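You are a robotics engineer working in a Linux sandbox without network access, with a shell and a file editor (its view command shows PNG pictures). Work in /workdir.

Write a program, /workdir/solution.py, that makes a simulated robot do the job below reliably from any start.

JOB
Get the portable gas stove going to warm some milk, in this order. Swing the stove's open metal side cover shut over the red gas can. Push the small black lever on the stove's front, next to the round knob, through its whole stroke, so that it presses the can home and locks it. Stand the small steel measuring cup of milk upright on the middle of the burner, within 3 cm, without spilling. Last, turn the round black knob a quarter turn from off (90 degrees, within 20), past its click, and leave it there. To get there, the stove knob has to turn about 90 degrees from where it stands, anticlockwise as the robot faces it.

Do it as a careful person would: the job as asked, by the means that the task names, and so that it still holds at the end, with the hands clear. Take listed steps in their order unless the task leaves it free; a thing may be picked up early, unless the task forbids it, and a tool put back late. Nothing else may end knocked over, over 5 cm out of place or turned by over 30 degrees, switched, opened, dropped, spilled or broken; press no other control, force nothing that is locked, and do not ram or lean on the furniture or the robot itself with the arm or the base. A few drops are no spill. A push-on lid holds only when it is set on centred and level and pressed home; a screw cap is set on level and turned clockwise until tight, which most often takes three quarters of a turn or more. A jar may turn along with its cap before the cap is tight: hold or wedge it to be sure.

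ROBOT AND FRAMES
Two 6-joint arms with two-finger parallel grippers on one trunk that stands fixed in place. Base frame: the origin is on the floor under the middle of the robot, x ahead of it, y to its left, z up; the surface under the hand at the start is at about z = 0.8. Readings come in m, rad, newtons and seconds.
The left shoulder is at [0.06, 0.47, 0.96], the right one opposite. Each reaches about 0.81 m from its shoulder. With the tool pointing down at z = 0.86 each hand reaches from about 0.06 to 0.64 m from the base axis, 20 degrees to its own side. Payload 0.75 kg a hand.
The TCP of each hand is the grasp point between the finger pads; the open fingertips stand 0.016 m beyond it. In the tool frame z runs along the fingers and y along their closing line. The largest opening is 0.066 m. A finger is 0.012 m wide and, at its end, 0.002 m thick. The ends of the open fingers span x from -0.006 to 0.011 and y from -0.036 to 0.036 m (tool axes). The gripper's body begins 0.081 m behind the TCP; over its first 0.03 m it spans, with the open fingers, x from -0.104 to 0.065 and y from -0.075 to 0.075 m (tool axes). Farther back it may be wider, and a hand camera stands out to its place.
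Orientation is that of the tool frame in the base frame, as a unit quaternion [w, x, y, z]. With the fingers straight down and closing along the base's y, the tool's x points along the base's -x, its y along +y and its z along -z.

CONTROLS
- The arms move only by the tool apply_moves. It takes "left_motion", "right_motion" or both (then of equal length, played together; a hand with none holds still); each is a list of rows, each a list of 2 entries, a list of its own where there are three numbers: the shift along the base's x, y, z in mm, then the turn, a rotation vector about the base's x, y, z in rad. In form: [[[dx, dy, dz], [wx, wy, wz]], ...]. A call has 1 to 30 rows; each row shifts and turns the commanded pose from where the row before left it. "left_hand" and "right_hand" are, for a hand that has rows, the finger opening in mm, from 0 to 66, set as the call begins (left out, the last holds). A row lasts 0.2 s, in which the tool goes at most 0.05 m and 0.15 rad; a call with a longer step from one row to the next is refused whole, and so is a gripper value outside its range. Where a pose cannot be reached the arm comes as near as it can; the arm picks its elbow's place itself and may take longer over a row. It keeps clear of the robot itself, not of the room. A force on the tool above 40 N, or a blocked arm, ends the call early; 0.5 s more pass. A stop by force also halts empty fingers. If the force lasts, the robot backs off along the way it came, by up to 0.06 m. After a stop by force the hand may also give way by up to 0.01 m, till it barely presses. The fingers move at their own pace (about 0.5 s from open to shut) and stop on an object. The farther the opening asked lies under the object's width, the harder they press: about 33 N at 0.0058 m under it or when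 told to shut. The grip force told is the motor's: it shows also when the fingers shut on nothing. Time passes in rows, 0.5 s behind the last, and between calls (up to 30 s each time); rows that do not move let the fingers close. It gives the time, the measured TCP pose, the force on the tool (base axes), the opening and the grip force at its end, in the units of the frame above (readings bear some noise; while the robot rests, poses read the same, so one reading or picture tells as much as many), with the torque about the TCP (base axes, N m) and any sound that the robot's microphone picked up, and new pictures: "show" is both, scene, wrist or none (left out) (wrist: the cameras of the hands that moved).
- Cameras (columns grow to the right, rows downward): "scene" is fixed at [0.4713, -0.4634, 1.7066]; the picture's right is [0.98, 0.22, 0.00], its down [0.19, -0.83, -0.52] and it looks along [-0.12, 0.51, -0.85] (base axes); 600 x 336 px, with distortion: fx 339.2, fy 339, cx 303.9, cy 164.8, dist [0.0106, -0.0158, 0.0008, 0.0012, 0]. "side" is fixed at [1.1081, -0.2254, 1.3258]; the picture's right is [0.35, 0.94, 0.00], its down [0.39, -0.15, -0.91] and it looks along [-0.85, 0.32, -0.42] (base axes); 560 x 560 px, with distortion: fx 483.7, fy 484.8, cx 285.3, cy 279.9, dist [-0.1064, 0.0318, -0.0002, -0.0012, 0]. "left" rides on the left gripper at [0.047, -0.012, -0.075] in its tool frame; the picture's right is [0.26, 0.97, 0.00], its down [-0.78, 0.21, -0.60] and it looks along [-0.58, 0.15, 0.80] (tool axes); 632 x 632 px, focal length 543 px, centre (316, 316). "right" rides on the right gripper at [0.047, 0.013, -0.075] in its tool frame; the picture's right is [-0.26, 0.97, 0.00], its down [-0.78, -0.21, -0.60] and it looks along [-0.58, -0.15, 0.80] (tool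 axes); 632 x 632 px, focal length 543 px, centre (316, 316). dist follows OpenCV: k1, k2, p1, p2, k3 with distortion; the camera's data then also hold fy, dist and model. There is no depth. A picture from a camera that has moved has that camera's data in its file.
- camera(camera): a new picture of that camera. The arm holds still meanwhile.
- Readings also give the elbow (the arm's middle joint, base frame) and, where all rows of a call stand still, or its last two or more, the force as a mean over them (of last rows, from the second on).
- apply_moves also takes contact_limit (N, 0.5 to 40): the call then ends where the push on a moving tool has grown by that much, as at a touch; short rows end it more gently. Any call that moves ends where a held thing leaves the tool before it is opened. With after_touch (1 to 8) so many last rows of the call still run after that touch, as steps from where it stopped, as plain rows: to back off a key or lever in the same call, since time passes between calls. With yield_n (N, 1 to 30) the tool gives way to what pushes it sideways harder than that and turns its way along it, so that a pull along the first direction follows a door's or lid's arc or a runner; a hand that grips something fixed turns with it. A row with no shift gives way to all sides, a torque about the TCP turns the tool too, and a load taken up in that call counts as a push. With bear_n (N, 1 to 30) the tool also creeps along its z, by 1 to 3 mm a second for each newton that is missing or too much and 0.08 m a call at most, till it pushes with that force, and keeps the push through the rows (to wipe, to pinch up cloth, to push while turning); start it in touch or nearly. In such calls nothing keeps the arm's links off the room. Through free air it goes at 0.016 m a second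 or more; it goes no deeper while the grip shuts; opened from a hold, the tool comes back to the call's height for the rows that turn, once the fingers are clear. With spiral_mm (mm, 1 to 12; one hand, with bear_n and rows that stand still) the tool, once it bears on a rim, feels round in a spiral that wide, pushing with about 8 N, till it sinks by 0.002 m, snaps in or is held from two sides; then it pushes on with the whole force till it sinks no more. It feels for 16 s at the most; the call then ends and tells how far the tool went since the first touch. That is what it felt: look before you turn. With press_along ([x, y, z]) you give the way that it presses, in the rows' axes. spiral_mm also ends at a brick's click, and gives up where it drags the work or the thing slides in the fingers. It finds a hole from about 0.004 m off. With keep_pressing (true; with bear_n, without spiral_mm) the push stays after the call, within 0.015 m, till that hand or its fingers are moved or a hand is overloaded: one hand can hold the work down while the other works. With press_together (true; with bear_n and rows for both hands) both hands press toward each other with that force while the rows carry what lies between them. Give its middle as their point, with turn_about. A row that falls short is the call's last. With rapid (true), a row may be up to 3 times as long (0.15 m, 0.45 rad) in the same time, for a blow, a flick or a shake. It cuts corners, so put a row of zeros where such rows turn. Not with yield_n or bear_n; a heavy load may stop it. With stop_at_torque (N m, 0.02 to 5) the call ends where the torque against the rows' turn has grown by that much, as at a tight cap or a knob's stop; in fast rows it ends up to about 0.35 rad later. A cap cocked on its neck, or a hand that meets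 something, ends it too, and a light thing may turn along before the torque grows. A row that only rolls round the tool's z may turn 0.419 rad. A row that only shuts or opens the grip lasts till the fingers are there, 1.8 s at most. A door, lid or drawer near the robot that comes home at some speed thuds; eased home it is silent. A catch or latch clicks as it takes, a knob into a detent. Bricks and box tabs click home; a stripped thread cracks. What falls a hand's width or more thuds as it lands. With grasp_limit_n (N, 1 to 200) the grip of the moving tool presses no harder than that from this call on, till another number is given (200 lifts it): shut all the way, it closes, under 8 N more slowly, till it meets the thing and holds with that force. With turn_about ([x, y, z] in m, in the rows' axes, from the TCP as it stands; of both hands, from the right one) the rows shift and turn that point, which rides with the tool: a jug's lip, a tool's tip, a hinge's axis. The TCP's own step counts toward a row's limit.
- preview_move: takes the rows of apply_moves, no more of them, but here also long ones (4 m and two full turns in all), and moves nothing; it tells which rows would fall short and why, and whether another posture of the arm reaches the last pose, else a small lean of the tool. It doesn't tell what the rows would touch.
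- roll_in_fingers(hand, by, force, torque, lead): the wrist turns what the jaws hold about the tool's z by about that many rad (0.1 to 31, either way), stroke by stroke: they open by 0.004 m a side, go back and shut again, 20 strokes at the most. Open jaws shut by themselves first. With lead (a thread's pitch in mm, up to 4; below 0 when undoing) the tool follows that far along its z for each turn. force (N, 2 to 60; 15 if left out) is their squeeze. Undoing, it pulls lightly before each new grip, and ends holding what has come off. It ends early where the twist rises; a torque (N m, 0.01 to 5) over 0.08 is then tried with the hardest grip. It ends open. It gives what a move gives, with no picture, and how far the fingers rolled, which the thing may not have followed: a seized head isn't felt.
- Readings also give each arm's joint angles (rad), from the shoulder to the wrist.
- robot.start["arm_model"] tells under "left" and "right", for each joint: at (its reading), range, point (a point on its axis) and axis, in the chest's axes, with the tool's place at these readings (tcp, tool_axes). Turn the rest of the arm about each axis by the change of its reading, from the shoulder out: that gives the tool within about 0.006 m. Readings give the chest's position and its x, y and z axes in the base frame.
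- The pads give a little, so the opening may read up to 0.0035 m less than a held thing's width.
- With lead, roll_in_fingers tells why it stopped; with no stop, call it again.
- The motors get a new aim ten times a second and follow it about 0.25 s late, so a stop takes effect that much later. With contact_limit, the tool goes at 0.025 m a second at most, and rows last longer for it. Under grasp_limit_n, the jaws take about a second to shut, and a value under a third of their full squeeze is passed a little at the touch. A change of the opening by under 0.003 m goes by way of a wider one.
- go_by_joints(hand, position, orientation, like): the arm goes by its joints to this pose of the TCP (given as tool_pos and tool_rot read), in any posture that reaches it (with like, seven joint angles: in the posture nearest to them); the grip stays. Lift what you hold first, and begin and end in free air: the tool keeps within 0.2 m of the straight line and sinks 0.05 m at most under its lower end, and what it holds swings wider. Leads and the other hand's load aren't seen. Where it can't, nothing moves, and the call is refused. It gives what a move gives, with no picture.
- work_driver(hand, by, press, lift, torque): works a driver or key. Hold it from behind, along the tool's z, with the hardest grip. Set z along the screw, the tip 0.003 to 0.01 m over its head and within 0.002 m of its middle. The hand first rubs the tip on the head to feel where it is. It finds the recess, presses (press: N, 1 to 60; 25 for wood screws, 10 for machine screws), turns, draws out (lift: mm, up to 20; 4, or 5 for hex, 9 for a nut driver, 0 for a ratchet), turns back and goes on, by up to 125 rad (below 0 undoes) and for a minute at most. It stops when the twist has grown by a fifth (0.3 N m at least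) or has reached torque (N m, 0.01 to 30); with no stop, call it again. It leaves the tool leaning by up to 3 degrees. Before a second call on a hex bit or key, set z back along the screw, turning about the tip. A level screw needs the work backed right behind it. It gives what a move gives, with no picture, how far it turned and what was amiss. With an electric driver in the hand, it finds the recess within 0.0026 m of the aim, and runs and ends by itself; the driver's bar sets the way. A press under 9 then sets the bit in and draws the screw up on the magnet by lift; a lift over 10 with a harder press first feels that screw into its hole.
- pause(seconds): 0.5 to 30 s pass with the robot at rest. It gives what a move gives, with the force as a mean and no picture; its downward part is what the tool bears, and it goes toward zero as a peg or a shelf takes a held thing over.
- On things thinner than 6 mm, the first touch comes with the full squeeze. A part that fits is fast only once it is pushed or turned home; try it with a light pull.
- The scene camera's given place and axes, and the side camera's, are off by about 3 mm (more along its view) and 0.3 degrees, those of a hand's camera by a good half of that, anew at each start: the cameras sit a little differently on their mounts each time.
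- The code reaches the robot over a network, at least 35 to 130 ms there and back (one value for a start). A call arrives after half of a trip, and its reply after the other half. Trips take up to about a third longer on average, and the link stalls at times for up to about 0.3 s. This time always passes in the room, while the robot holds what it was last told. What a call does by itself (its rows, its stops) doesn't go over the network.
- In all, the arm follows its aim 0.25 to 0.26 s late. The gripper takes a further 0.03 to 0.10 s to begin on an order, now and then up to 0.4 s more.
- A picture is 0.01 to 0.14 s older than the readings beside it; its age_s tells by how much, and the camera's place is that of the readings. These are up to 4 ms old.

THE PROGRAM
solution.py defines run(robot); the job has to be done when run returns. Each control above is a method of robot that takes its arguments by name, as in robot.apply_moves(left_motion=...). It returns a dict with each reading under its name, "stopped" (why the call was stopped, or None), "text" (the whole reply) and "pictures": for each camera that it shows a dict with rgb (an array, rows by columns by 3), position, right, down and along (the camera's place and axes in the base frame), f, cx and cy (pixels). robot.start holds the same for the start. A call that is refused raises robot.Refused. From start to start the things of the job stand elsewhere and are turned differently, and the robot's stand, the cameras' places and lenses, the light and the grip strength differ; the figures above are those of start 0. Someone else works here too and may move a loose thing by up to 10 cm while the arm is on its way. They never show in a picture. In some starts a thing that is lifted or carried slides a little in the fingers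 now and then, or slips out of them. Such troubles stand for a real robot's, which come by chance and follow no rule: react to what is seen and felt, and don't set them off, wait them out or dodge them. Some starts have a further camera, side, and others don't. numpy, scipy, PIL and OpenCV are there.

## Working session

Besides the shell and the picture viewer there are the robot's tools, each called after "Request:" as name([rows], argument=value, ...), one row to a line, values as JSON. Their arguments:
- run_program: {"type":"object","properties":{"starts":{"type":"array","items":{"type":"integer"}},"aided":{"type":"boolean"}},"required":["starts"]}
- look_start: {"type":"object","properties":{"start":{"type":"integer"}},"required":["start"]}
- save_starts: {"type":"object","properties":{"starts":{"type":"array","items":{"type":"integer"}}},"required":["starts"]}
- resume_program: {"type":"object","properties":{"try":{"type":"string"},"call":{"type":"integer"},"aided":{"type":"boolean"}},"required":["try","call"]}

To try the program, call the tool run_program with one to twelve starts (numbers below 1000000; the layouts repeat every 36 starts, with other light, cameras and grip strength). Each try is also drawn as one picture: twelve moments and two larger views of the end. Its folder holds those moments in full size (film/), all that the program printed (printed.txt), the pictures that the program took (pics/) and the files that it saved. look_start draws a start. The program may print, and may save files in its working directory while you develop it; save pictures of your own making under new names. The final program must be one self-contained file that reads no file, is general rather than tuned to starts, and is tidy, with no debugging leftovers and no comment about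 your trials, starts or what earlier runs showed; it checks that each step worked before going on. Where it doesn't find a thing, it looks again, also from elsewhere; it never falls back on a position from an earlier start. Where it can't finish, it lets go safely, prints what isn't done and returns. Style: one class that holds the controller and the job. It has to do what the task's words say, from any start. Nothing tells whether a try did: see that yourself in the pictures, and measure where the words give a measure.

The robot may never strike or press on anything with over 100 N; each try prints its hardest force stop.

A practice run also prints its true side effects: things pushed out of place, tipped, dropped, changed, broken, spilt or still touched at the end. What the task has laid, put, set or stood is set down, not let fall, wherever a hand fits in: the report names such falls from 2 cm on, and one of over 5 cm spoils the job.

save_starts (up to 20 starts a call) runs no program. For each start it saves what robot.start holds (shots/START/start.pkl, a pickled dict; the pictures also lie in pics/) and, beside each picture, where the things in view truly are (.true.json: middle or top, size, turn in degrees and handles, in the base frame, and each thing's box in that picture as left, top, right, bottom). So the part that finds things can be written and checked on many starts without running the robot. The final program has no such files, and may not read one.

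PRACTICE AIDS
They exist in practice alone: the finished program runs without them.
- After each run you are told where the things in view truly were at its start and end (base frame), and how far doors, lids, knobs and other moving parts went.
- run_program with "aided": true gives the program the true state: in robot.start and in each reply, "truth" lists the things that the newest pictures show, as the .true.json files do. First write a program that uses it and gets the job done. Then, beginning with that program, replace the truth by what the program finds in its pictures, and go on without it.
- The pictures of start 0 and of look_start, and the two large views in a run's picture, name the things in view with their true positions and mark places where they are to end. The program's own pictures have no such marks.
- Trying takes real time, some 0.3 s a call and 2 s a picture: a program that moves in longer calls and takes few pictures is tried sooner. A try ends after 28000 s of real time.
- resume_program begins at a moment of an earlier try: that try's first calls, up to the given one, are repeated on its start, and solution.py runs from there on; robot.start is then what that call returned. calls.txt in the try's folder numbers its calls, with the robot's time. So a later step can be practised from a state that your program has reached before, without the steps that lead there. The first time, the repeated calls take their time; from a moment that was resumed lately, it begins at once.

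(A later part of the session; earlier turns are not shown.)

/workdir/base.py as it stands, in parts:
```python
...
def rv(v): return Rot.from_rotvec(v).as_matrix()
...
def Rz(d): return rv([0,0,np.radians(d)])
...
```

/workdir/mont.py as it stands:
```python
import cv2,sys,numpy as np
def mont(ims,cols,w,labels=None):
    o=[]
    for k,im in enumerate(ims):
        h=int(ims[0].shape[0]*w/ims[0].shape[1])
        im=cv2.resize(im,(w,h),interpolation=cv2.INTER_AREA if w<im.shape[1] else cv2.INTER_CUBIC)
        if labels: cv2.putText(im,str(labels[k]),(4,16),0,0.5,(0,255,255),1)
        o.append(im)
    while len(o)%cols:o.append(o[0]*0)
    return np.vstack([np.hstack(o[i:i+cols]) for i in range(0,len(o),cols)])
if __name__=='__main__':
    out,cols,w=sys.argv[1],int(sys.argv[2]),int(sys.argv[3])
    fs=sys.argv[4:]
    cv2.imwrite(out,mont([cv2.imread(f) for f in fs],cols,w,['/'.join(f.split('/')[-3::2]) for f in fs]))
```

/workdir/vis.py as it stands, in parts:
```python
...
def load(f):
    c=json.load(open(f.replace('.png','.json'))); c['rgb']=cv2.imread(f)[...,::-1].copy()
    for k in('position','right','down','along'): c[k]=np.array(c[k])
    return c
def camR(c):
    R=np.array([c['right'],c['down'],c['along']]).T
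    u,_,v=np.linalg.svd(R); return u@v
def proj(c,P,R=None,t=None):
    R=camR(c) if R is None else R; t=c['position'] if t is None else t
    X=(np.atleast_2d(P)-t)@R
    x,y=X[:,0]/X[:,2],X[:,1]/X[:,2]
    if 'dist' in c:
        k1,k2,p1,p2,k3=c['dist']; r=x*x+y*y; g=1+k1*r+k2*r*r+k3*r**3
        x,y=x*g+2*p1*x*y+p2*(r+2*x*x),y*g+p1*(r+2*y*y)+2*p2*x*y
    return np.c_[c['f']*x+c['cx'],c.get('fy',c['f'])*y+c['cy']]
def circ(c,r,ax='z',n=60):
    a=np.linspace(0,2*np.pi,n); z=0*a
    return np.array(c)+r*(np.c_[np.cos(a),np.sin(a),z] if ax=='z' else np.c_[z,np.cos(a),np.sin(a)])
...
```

View /workdir/v/a.png

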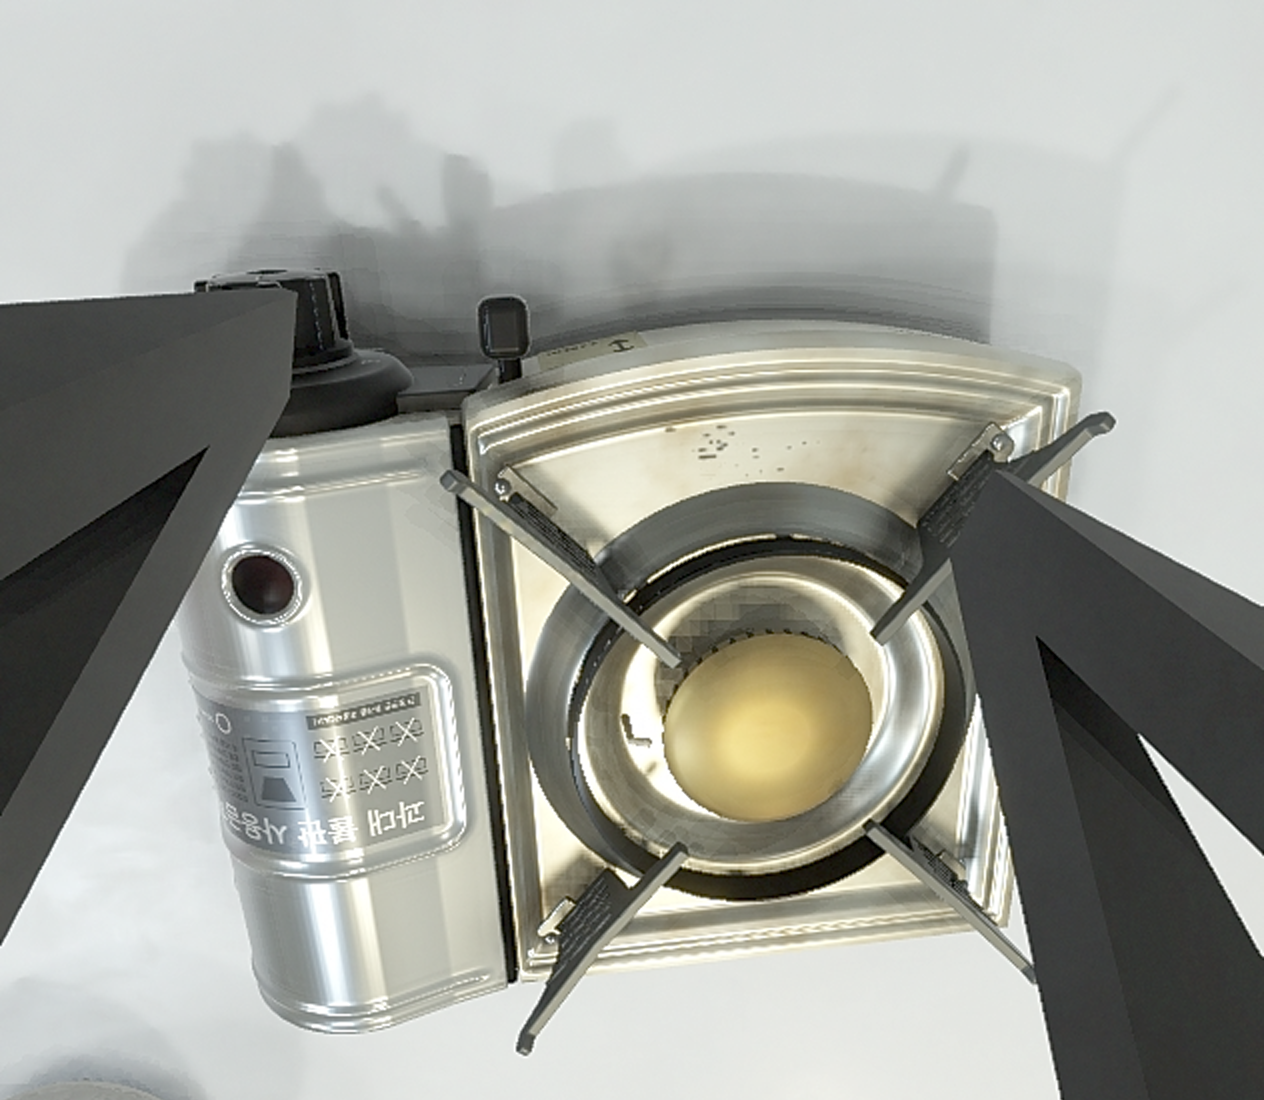

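View /workdir/v/b.png

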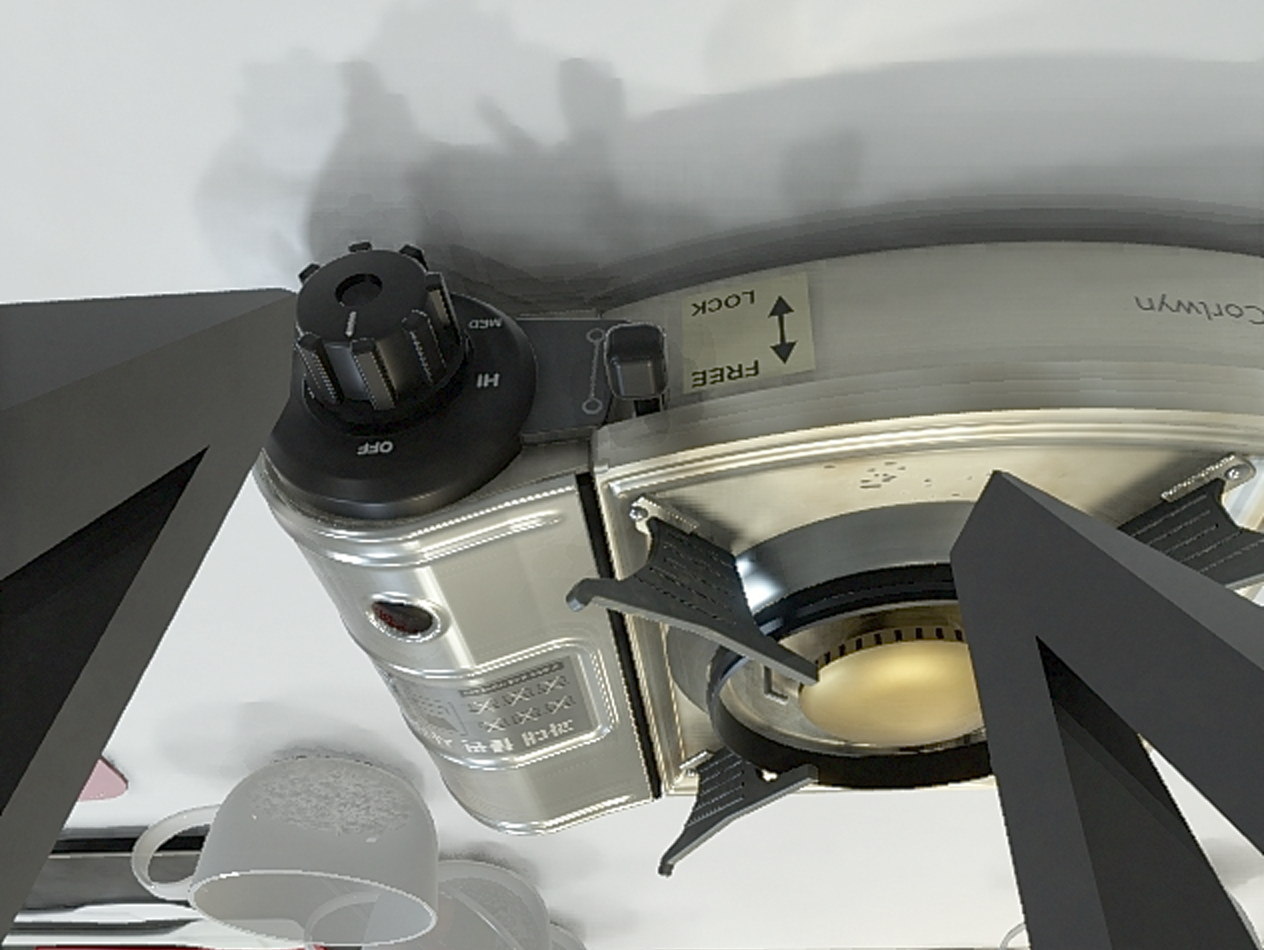

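View /workdir/v/c.png

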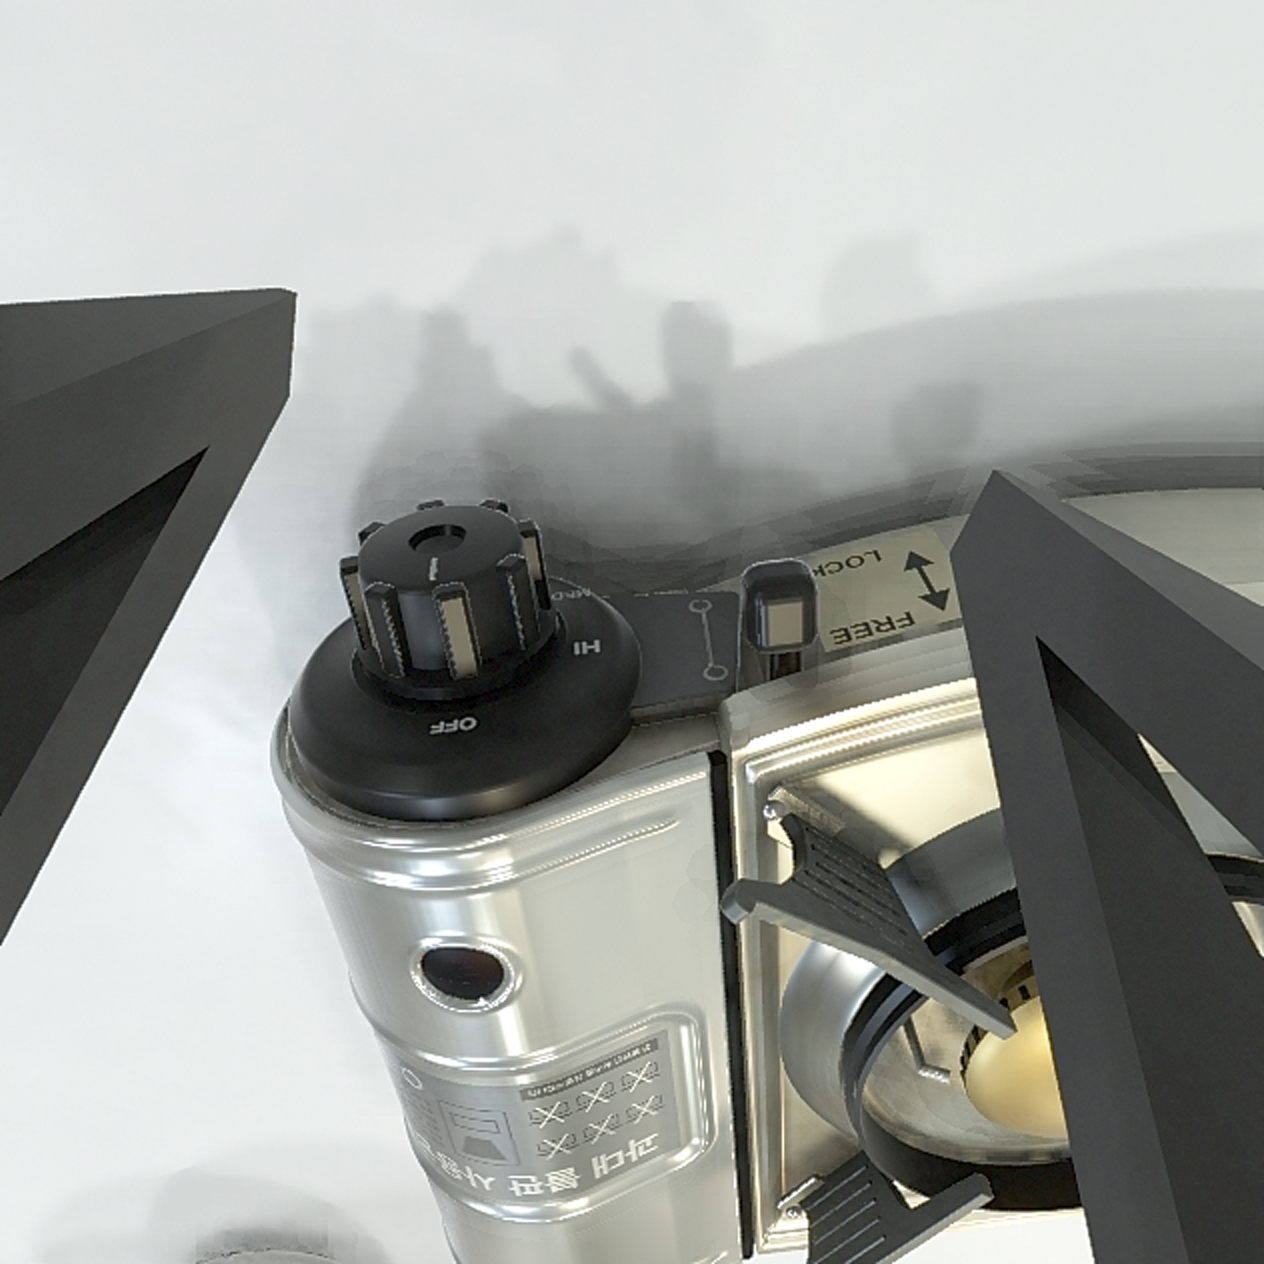

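View /workdir/v/d.png

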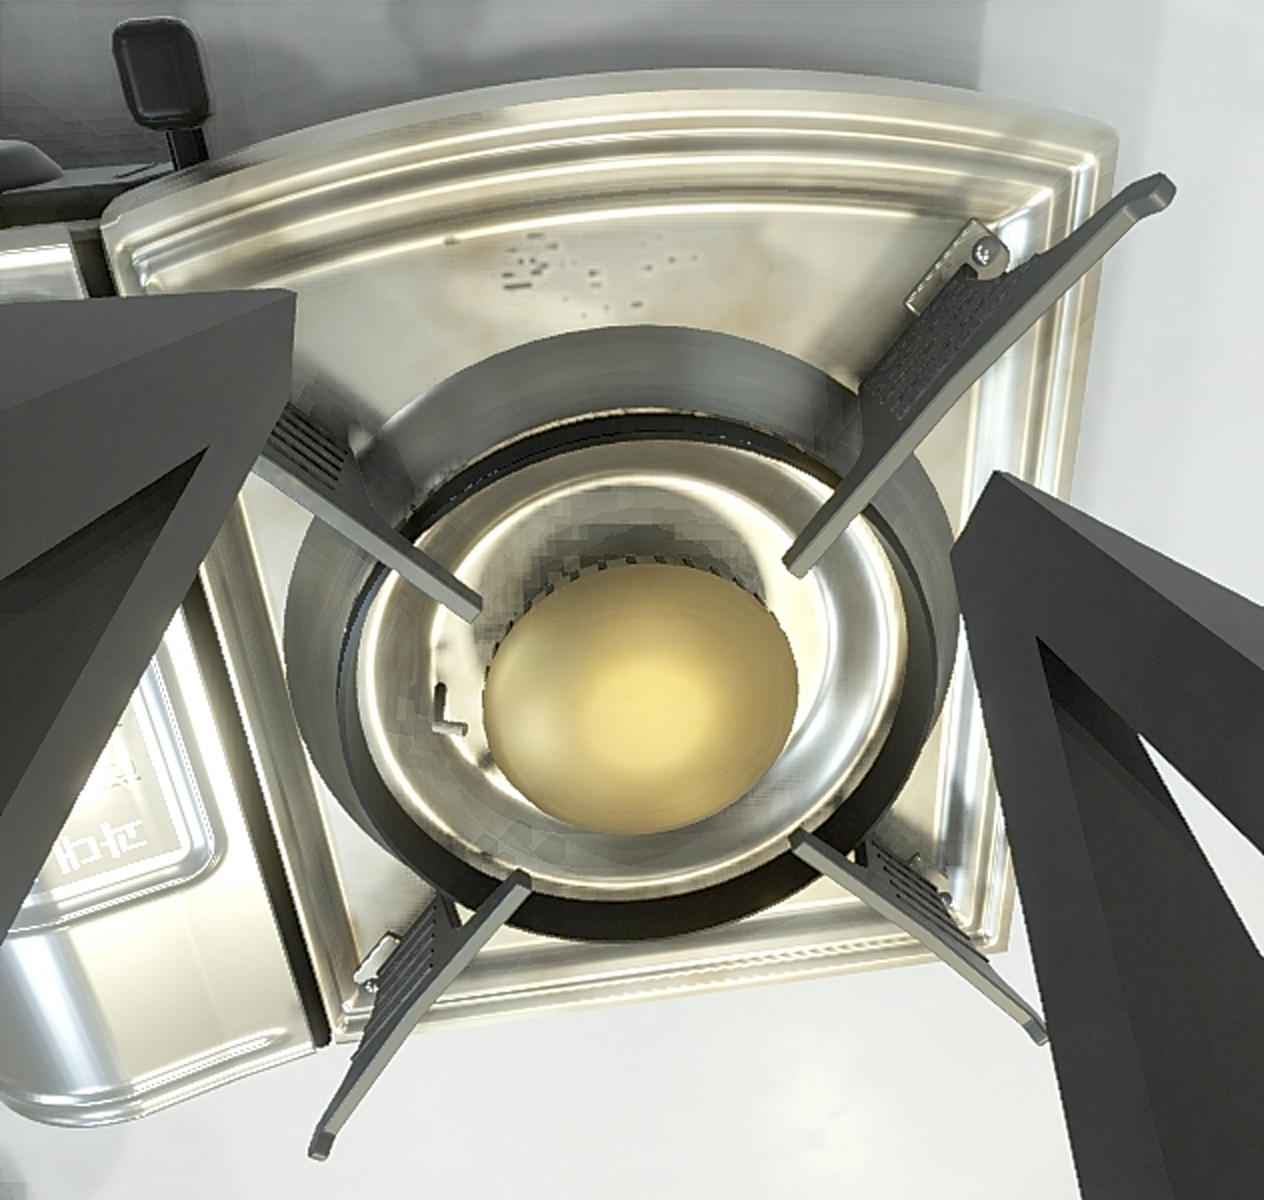

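View /workdir/v/e.png

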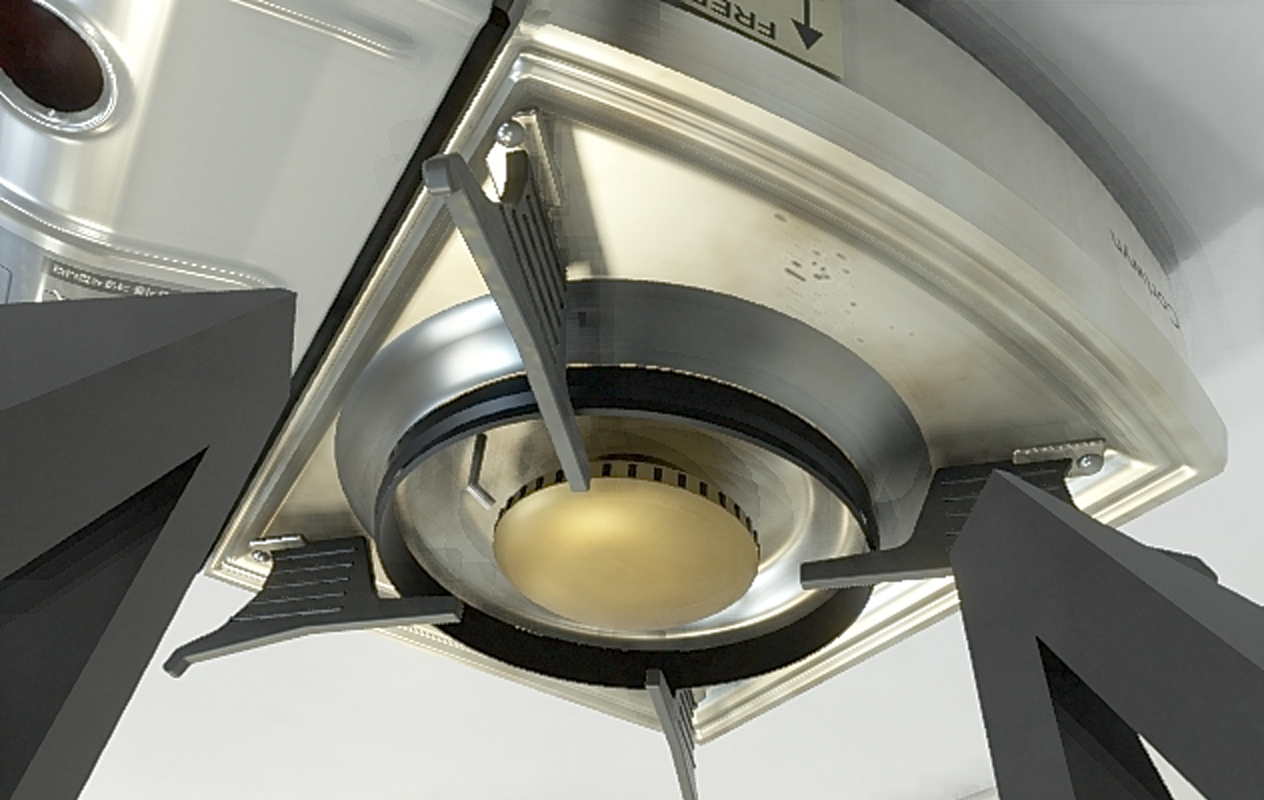

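View /workdir/v/f.png

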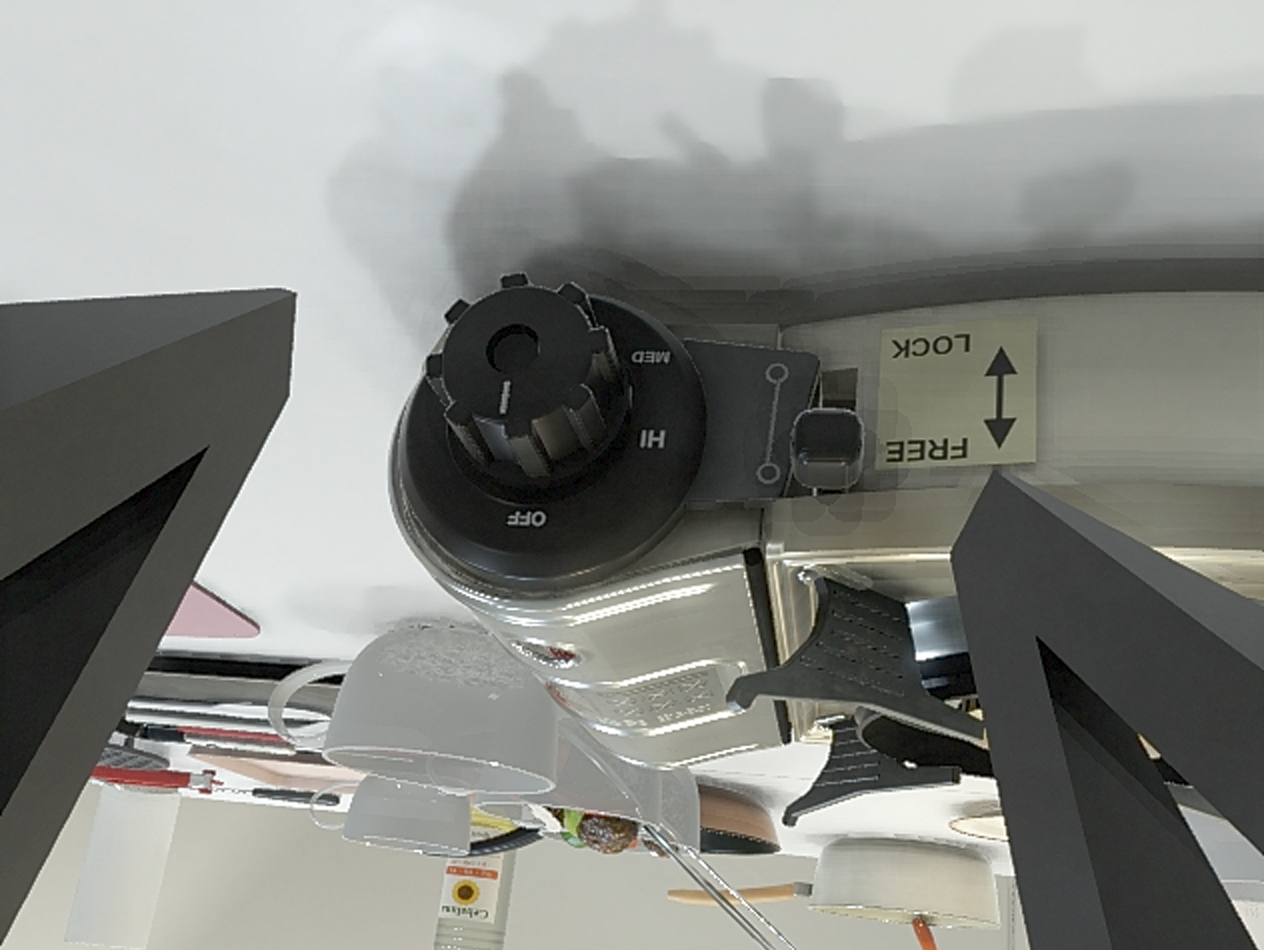

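```bash
cd /workdir; cat > sfm.py <<'E'
from vis import *
from scipy.optimize import least_squares
O={'010':dict(FRi=(675,665),FRo=(447,481),FLi=(877,641),FLo=(1103,422),BRi=(683,851),BRo=(523,1050),BLi=(869,827),BLo=(1032,977),hole=(263,584),hf=(457,427),hb=(513,980),sFR=(502,489),sFL=(1000,441),X1=(407,729),X6=(336,784),lever=(503,328),spot=(705,457)),
'011':dict(FRi=(813,681),FRo=(574,603),BRi=(813,779),BRo=(665,872),hole=(403,618),hf=(584,476),hb=(657,797),sFR=(638,514),sFL=(1233,475),X1=(555,685),X6=(493,725),lever=(636,362),kf=(358,291),OFF=(375,448),HI=(487,381),ct=(592,406),cb=(596,336),ad=(781,295),au=(785,364),lbl=(807,272),ltl=(815,369),lbr=(681,291),ltr=(684,393),spot=(870,486),ptr=(351,324)),
'020':dict(FRi=(1011,1033),FRo=(733,910),BRi=(988,1196),hole=(463,972),hf=(717,753),hb=(748,1257),sFR=(773,811),sBR=(792,1213),X1=(641,1079),X6=(557,1146),lever=(780,606),kf=(436,540),OFF=(453,725),HI=(587,647),ct=(715,673),cb=(700,606),ad=(912,550),au=(944,611),ltr=(824,652),lbl=(935,527),ptr=(433,569)),
'021':dict(FRi=(473,619),FLi=(793,572),FLo=(1160,190),BRi=(523,887),BRo=(318,1153),BLi=(797,843),BLo=(1040,1037),hf=(86,232),hb=(322,1045),sFL=(985,251),sBR=(372,987),lever=(161,73),spot=(516,286)),
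'029':dict(FRi=(580,489),FRo=(437,175),FLi=(804,583),BRi=(459,618),BRo=(172,669),BLi=(653,683),hf=(500,10),sFR=(511,133),sFL=(1088,462),sBR=(260,555),au=(809,49),ltl=(842,78),spot=(795,274)),
'012':dict(FRo=(737,700),BRi=(958,779),BRo=(790,822),hf=(752,549),hb=(785,743),lever=(827,449),kf=(513,349),OFF=(526,519),HI=(652,438),ct=(768,473),cb=(777,372),ad=(1002,346),au=(1000,448),lbl=(1037,319),ltl=(1036,461),lbr=(881,329),ltr=(876,470),ptr=(506,397),hole=(548,654))}
S=np.array([0.55,0.25,0.8])
C={k:load(f'runs/008_start19/pics/{k}_left.png') for k in O}
N=sorted({n for o in O.values() for n in o})
def tri(n):
    A=np.zeros((3,3));b=np.zeros(3)
    for k in O:
        if n in O[k]:
            c=C[k];u=np.array(O[k][n])/2-.25;d=camR(c)@np.r_[(u-316)/c['f'],1];d/=np.linalg.norm(d);M=np.eye(3)-np.outer(d,d);A+=M;b+=M@(c['position']-S)
    return np.linalg.solve(A,b)
def un(x):
    P=dict(zip(N,x[36:].reshape(-1,3)))
    return P,{k:(rv(x[6*i:6*i+3])@camR(C[k]),C[k]['position']-S+x[6*i+3:6*i+6]) for i,k in enumerate(O)}
def res(x):
    P,K=un(x);r=[]
    for k in O:
        r+=list((proj(C[k],[P[n] for n in O[k]],*K[k])-(np.array(list(O[k].values()))/2+.25)).ravel())
    r+=list(x[:36]/np.tile([.1]*3+[.03]*3,6))
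    g=[]
    for s in'io':
        Q=np.array([P[a+s] for a in('FR','FL','BR','BL')]); g+=list(Q[:,:2].mean(0)-[.009,.041])+list(Q[:,2]-Q[:,2].mean())
    g+=[P['FRo'][2]-.1045,P['kf'][1]+.101,P['kf'][2]-.04,*(P['lever']-[-.116,-.0335,.054]),P['hf'][1]+.05,P['hb'][1]+.05,P['hf'][2]-P['hb'][2],P['hf'][1]-P['hb'][1]]
    return np.r_[r,np.array(g)/.0004]
x=np.r_[np.zeros(36),np.ravel([tri(n) for n in N])]
s=least_squares(res,x,loss='soft_l1');P,K=un(s.x)
def back(k,u,n,p0):
    R,t=K[k];d=R@np.r_[(np.array(u)/2+.25-316)/542.9,1];n=np.array(n,float);return t+d*((np.array(p0)-t)@n)/(d@n)
if __name__=='__main__':
    print(np.std(s.fun),abs(s.fun).max())
    print({n:list(map(float,(P[n]*1000).round(1))) for n in N})
    for i,k in enumerate(O):print(k,np.degrees(s.x[6*i:6*i+3]).round(1),(s.x[6*i+3:6*i+6]*1000).round(1))
    pickle.dump(K,open('K.pkl','wb'))
E
python3 sfm.py
```

```text
0.49570906655793673 2.1566842358544136
{'BLi': [41.8, 72.7, 93.7], 'BLo': [104.5, 132.6, 103.9], 'BRi': [44.7, 11.3, 93.8], 'BRo': [111.8, -45.7, 103.7], 'FLi': [-26.3, 70.8, 93.8], 'FLo': [-92.3, 126.2, 103.8], 'FRi': [-23.5, 9.3, 93.6], 'FRo': [-87.1, -51.2, 104.1], 'HI': [-108.0, -73.5, 48.3], 'OFF': [-108.1, -100.3, 69.3], 'X1': [-0.8, -73.1, 79.2], 'X6': [12.5, -95.7, 86.2], 'ad': [-107.2, 2.6, 23.3], 'au': [-107.0, 2.5, 48.2], 'cb': [-100.4, -47.2, 26.3], 'ct': [-100.8, -47.2, 52.7], 'hb': [113.8, -49.6, 69.6], 'hf': [-93.4, -49.6, 69.3], 'hole': [-55.5, -106.4, 86.0], 'kf': [-132.7, -101.0, 40.1], 'lbl': [-109.3, 9.6, 17.6], 'lbr': [-107.1, -23.8, 18.9], 'lever': [-116.8, -33.8, 54.2], 'ltl': [-107.9, 9.7, 51.5], 'ltr': [-102.3, -23.4, 51.7], 'ptr': [-133.3, -100.6, 52.4], 'sBR': [99.1, -34.1, 65.3], 'sFL': [-77.4, 114.4, 66.9], 'sFR': [-72.8, -37.7, 66.6], 'spot': [-77.9, 23.9, 65.2]}
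010 [ 2.1 -4.9 -1.5] [-8.3 -6.6 -8.8]
011 [ 2.3 -5.1 -5.1] [ 1.4 -6.1 -1.6]
020 [ 2.  -4.5 -4.7] [-0.  -5.1 -4.3]
021 [ 3.6 -4.5 -3.3] [-4.7 -6.5 -7.5]
029 [ 2.7 -4.4 -5. ] [-2.3 -7.2 -0.2]
012 [ 2.  -4.  -6.9] [ -3.5 -12.4   1.9]
```

```bash
cd /workdir; cat > t.py <<'E'
from sfm import *
B=np.array([.009,.041,0])
def prof(k,az,pts):
    a=np.radians(az);e=np.array([np.cos(a),np.sin(a),0]);n=np.cross(e,[0,0,1])
    print([(round(float((p-B)@e*1000),1),round(float(p[2]*1000),1)) for p in (back(k,u,n,B) for u in pts)])
prof('029',-40,[(459,618),(462,603),(380,598),(367,537),(273,549),(272,572),(250,603),(215,628),(175,650),(165,667),(178,677),(195,660),(270,640)])
prof('011',223.8,[(813,681),(818,668),(758,626),(737,558),(652,518),(648,556),(622,578),(583,579),(567,598),(577,612),(595,602),(640,612)])
def cfit(name,obs,ax='z',c=B,x0=(.05,.07)):
    def r(x):
        cc=np.array(c,float); cc[2 if ax=='z' else 0]=x[1]; o=[]
        for k,pts in obs.items():
            U=proj(C[k],circ(cc,x[0],ax,3000),*K[k])
            o+=[np.linalg.norm(U-(np.array(u)/2+.25),axis=1).min() for u in pts]
        return o
    s=least_squares(r,x0,x_scale=1e-3,diff_step=1e-3);print(name,(s.x*1000).round(1),s.fun.round(1))
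cfit('cone base',{'010':[(760,482),(526,720),(640,515)],'021':[(640,324),(284,630),(420,395)],'029':[(620,279),(335,440),(930,455)]})
cfit('ring top',{'010':[(770,899),(962,720)],'021':[(620,941),(935,690)],'029':[(620,686),(375,530)],'011':[(890,787)]},x0=(.056,.084))
cfit('ring top in',{'010':[(770,556)],'021':[(630,440)],'029':[(620,410)],'011':[(900,597)]},x0=(.056,.084))
cfit('ring bot out',{'010':[(770,538)],'021':[(630,413)],'029':[(620,366)],'011':[(900,566)]},x0=(.056,.076))
cfit('ring bot in',{'010':[(770,874),(586,730)],'021':[(620,902),(360,660),(907,660)],'029':[(620,650)],'011':[(890,755)]},x0=(.056,.076))
cfit('cap',{'010':[(770,632),(664,740),(760,821),(873,715)],'021':[(640,563),(485,705),(630,833),(798,690)],'029':[(625,477),(494,540),(758,565),(640,628)],'011':[(900,640),(798,705)]},x0=(.03,.076))
KN=[0,-.101,.04]
cfit('knob face',{'011':[(360,252),(297,305),(425,285),(355,340)],'020':[(440,503),(357,555),(440,590),(520,535)],'012':[(520,285),(441,365),(589,345),(510,419)]},'x',KN,(.018,-.133))
cfit('rib front',{'011':[(360,241),(411,244),(303,268)],'020':[(432,500),(497,500),(365,526)],'012':[(513,273),(578,284),(450,306),(426,365)]},'x',KN,(.02,-.130))
cfit('dial back',{'011':[(380,519),(537,385),(300,500)],'020':[(440,820),(641,670),(288,720)],'012':[(550,591),(707,430),(402,455)]},'x',KN,(.04,-.098))
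for k,pts in{'012':[(690,340),(815,352),(785,497),(690,500)],'020':[(620,594),(738,592),(735,690),(635,710)],'011':[(520,318),(607,320),(603,425),(525,436)]}.items(): print([(back(k,u,[1,0,0],[-.1005,0,0])*1000).round(1)[1:] for u in pts])
print('front edge z=.006',[(back('011',u,[0,0,1],[0,0,.008])*1000).round(1)[:2] for u in [(610,313),(700,280),(800,257),(1000,240),(1200,250)]],[(back('012',u,[0,0,1],[0,0,.008])*1000).round(1)[:2] for u in [(790,326),(900,306),(1100,293),(1250,293)]])
print('tray',[(back('021',u,[0,0,1],[0,0,.068])*1000).round(1)[:2] for u in [(105,235),(300,150),(500,105),(750,90),(950,105),(1115,150),(1005,948),(335,1045)]])
print('lever',[(back('021',u,[0,0,1],[0,0,.054])*1000).round(1)[:2] for u in [(160,17),(170,129),(117,75),(206,70),(174,160),(207,155)]])
print('hole',[(back('020',u,[0,0,1],[0,0,.086])*1000).round(1)[:2] for u in [(420,970),(505,975),(463,945),(463,999)]])
print('cover back',[(back('010',u,[1,0,0],[.114,0,0])*1000).round(1)[1:] for u in [(505,990),(420,1015),(340,1034),(280,1020),(258,990)]],[(back('011',u,[1,0,0],[.114,0,0])*1000).round(1)[1:] for u in [(650,803),(580,826),(530,835),(480,822),(455,800)]])
E
python3 t.py
```

```text
[(45.7, 94.8), (45.7, 90.1), (71.6, 85.7), (80.8, 63.8), (112.6, 64.1), (110.5, 72.6), (115.0, 82.9), (124.6, 90.4), (136.4, 96.7), (137.9, 102.2), (132.1, 105.9), (128.0, 100.7), (104.2, 96.3)]
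[(46.2, 93.5), (43.5, 88.1), (68.5, 83.9), (76.2, 63.6), (108.9, 65.7), (110.0, 79.1), (118.7, 90.2), (131.0, 96.1), (135.5, 103.8), (132.2, 106.4), (126.9, 101.2), (112.3, 97.9)]
cone base [77.8 64.4] [0.1 0.6 2.3 0.2 1.3 0.8 0.3 1.5 0.2]
ring top [63.9 85.9] [1.3 1.1 0.8 0.4 0.6 0.3 0.4]
ring top in [61.2 84.3] [0.1 0.4 1.7 1.7]
ring bot out [63.3 74.5] [0.1 0.1 0.3 0.3]
ring bot in [60.1 76.2] [2.3 2.6 1.3 0.1 1.1 1.7 2.2]
cap [34.4 81.6] [0.9 0.8 1.  0.5 0.3 2.3 0.5 0.1 0.  0.3 0.8 0.1 1.  1.2]
knob face [  16.5 -131.5] [0.7 1.3 0.4 0.6 2.3 0.1 1.3 0.9 0.3 0.1 0.4 0.1]
rib front [  19.9 -131.8] [0.  0.2 0.1 0.3 0.4 0.  0.9 0.8 0.5 0.1]
dial back [ 39.4 -93.1] [0.8 4.5 1.4 0.3 1.8 2.5 3.8 3.8 1.5]
[array([-68.7,  17.8]), array([-38.6,  20.9]), array([-43. ,  58.4]), array([-64.7,  59.9])]
[array([-65.2,  17.5]), array([-37.8,  22.3]), array([-43.9,  58.8]), array([-64.8,  61.6])]
[array([-69. ,  17.6]), array([-44.5,  20.8]), array([-44.1,  59. ]), array([-64.2,  61.2])]
front edge z=.006 [array([-91.5, -45.3]), array([-101. ,  -18.9]), array([-106.3,    8.4]), array([-107.1,   60.8]), array([-99. , 113.7])] [array([-91.4, -45.6]), array([-99.8, -19.5]), array([-104.6,   23.9]), array([-104.4,   54.9])]
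tray [array([-92.9, -46.5]), array([-104.1,  -10.5]), array([-108.8,   24.5]), array([-108.3,   68.2]), array([-103.5,  104.6]), array([-93.8, 137. ]), array([112.1, 139.7]), array([116.2, -46.8])]
lever [array([-125.3,  -32. ]), array([-107.9,  -34.9]), array([-117. ,  -41.6]), array([-116.8,  -26.3]), array([-102.8,  -35.5]), array([-103.2,  -29.5])]
hole [array([ -57.9, -115.1]), array([-53.3, -98.1]), array([ -64.1, -105.1]), array([ -47. , -108.1])]
cover back [array([-51.8,  73.3]), array([-81.9,  81.3]), array([-109.1,   86.3]), array([-131.2,   76.5]), array([-142. ,   60.2])] [array([-52.7,  72.8]), array([-81.7,  82.4]), array([-102.5,   85.9]), array([-124.4,   79.8]), array([-136.3,   69.6])]
```

```bash
cd /workdir; P=runs/008_start19/pics; ls $P/*right.png | xargs -n1 basename | tr '\n' ' '; python3 mont.py v/a.png 3 632 $(ls $P/*_right.png | sed -n '3,5p;7,9p')
```

```text
000_right.png 033_right.png 035_right.png 037_right.png 039_right.png 041_right.png 043_right.png 045_right.png 047_right.png 
```

View /workdir/v/a.png

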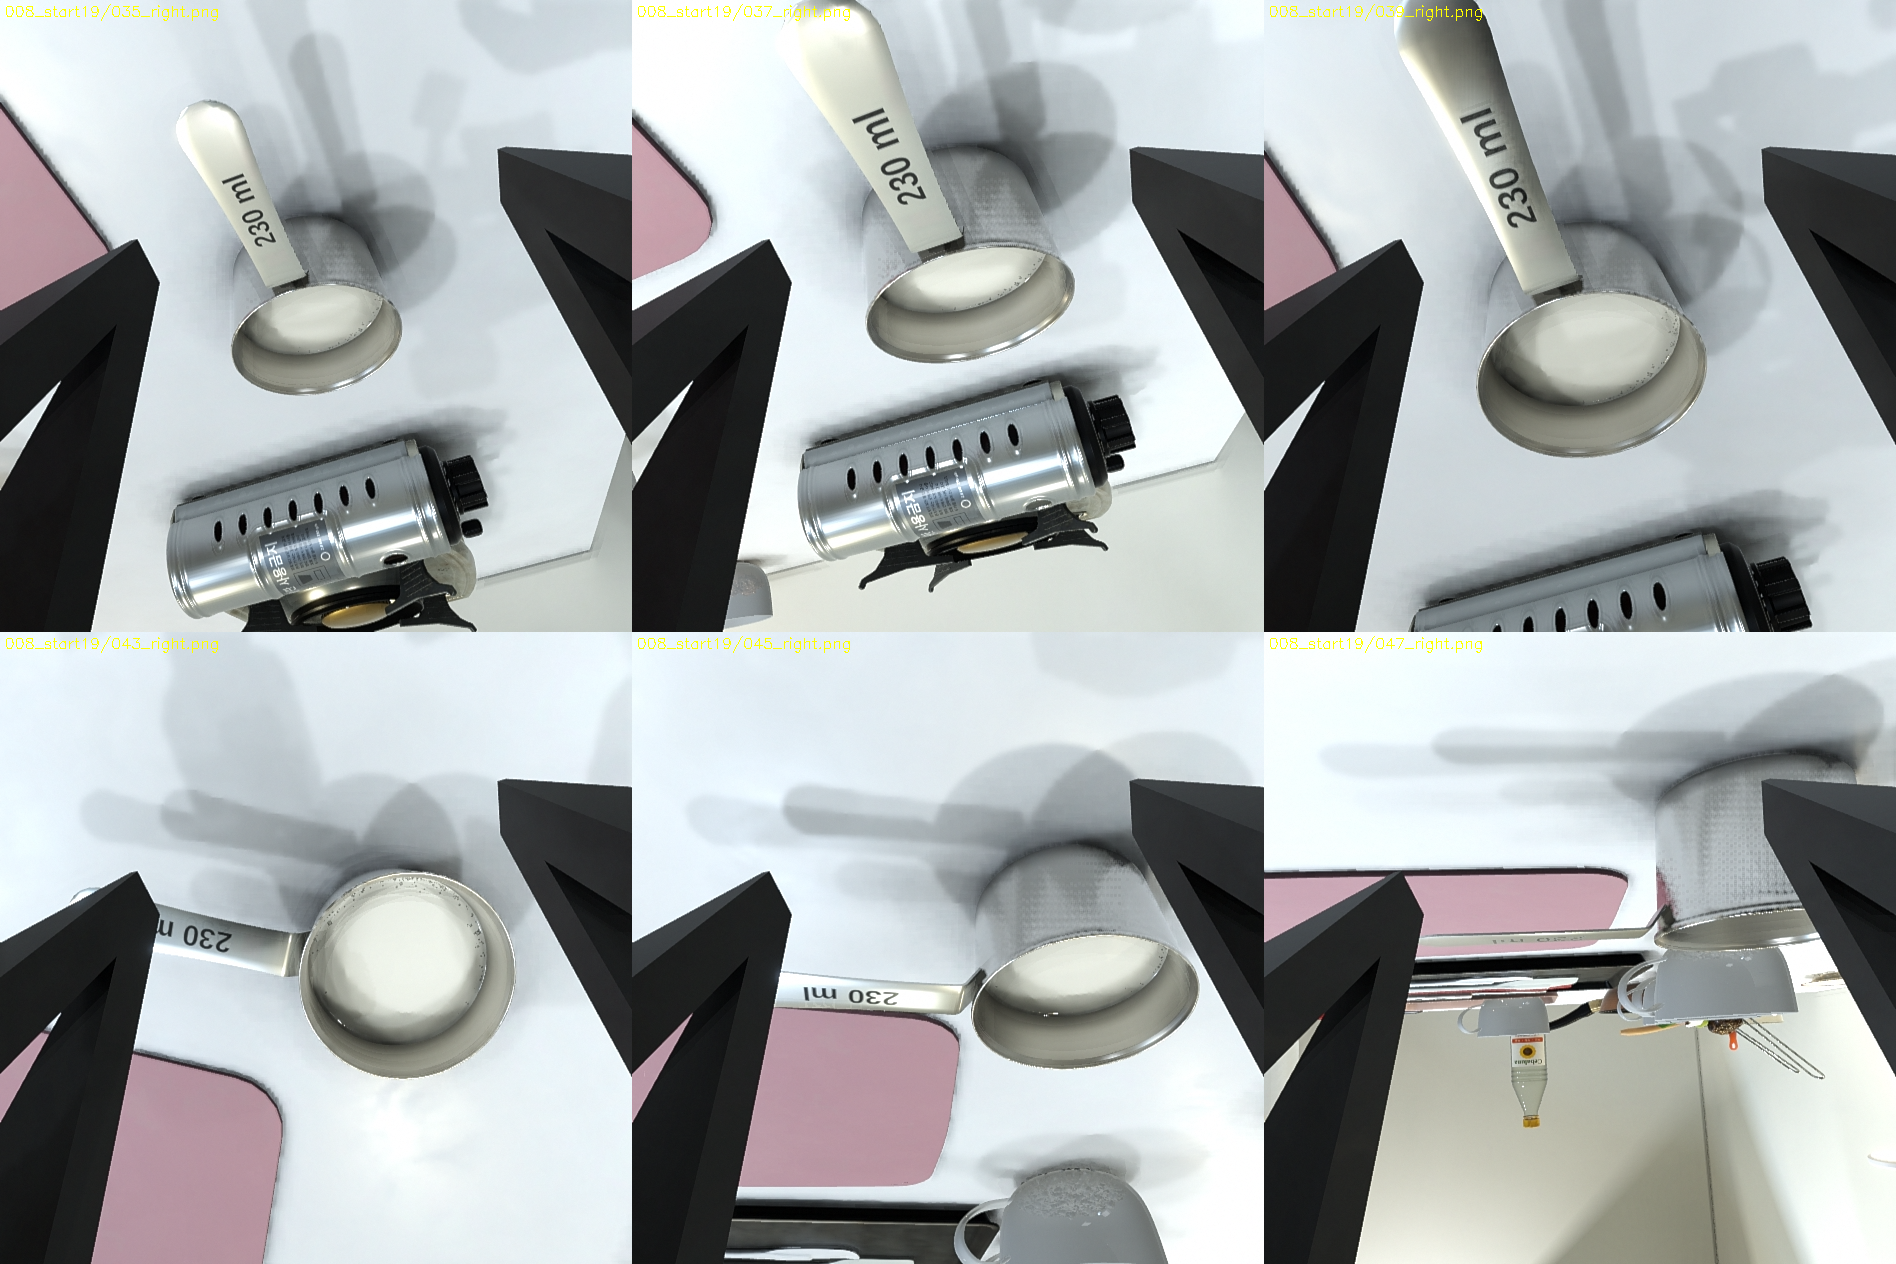

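```bash
cd /workdir; cat > t.py <<'E'
from vis import *
from scipy.optimize import least_squares
D={'035':((0,0),[(232,350),(310,394),(402,330),(325,283),(265,386),(375,372),(250,308),(380,293)],(289,282),(205,100),[(273,287),(306,277),(213,185),(271,201),(177,140),(244,125),(181,113),(228,106),(243,236),(290,240)],[(315,352),(270,345),(372,327)],[(315,213),(360,235)]),
'039':((1264,0),[(1477,388),(1590,457),(1707,360),(1605,293),(1520,443),(1670,426),(1505,330),(1670,306)],(1556,288),None,[(1532,296),(1579,280),(1471,175),(1537,165),(1403,55),(1497,40),(1432,104),(1515,100)],[(1580,404),(1520,387),(1660,368)],[(1600,221),(1645,243)]),
'045':((632,632),[(972,1015),(1075,1068),(1199,985),(1100,935),(1010,1057),(1160,1040),(1005,962),(1165,944)],(963,997),None,[(966,983),(962,1012),(880,981),(880,1009),(790,972),(780,1005)],[(1055,1016),(1000,1005),(1150,983)],[(1060,841),(1005,862)]),
'043':((0,632),[(301,972),(408,1078),(515,975),(408,872),(333,1048),(485,1047),(335,900),(480,899)],(289,955),None,[(292,935),(287,976),(220,920),(215,962),(160,906),(155,951)],[(400,1046),(486,960),(311,960)],[])}
c0=np.array([.479,-.0885,.8]); Q=Rz(-90)
for k,(o,rim,root,tip,hd,milk,base) in D.items():
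    c=load(f'runs/008_start19/pics/{k}_right.png'); R0=Q.T@camR(c); t0=Q.T@(c['position']-c0); f=lambda u:np.array(u)-o+.5
    def dist(P,pts,K): U=proj(c,P,*K); return [np.linalg.norm(U-f(u),axis=1).min() for u in pts]
    def res(x):
        K=(rv(x[:3])@R0,t0+x[3:6]); r=dist(circ([0,0,.0515],.039,'z',4000),rim,K)+list(proj(c,[x[6],0,.0505],*K)[0]-f(root))
        if tip:r+=list(proj(c,[.126,0,.0505],*K)[0]-f(tip))
        return np.r_[r,x[:3]/.1,x[3:6]/.02]
    s=least_squares(res,[1e-3]*6+[.043],diff_step=1e-2,x_scale=.01);x=s.x;R,t=rv(x[:3])@R0,t0+x[3:6]
    def back(u,z): d=R@np.r_[(f(u)-316)/542.9,1]; return t+d*(z-t[2])/d[2]
    print(k,np.degrees(Q@x[:3]).round(1),(Q@x[3:6]*1000).round(1),x[6],np.std(s.fun));print('  ',[tuple(map(float,(back(u,.0505)[:2]*1000).round(1))) for u in hd])
    print('   milk',[(z,[round(float(np.hypot(*back(u,z)[:2]))*1000,1) for u in milk]) for z in(.025,.03)],'base',[round(float(np.hypot(*back(u,.002)[:2]))*1000,1) for u in base])
E
python3 t.py
```

```text
035 [ 2.5  2.4 -1.6] [ 3.2 -4.4  6.2] 0.042807819679965074 1.5686157032297325
   [(42.7, 7.3), (42.6, -7.1), (96.8, 10.1), (83.3, -6.3), (116.2, 13.8), (113.6, -8.0), (123.9, 8.6), (121.0, -5.7), (72.3, 8.8), (63.7, -7.0)]
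   milk [(0.025, [38.8, 36.4, 40.0]), (0.03, [32.5, 32.0, 35.7])] base [39.0, 36.2]
039 [ 3.9  3.7 -1.3] [ 7.2 -6.5 -5.5] 0.04265622322210397 0.5078943096967156
   [(42.4, 7.5), (43.0, -7.1), (82.9, 9.2), (80.0, -7.0), (112.4, 11.9), (109.2, -8.0), (101.3, 10.6), (96.4, -7.3)]
   milk [(0.025, [39.1, 36.6, 37.8]), (0.03, [33.4, 33.0, 33.7])] base [35.7, 35.5]
045 [ 1.3  3.7 -2. ] [ 9.5 -8.7 -0.7] 0.04275240927643122 0.5571919965960741
   [(43.1, -7.8), (41.6, 8.7), (71.6, -4.6), (70.7, 11.2), (101.0, -4.9), (105.5, 14.0)]
   milk [(0.025, [40.8, 41.1, 39.8]), (0.03, [33.8, 36.5, 34.6])] base [37.0, 37.1]
043 [-3.5  4.  -2.1] [ 7.7 10.9  8.8] 0.04414520124498363 0.4767844205206169
   [(44.3, -7.7), (43.5, 8.2), (71.9, -7.9), (71.5, 8.5), (95.3, -8.6), (95.2, 9.1)]
   milk [(0.025, [37.3, 33.9, 38.0]), (0.03, [35.2, 32.9, 37.5])] base []
```

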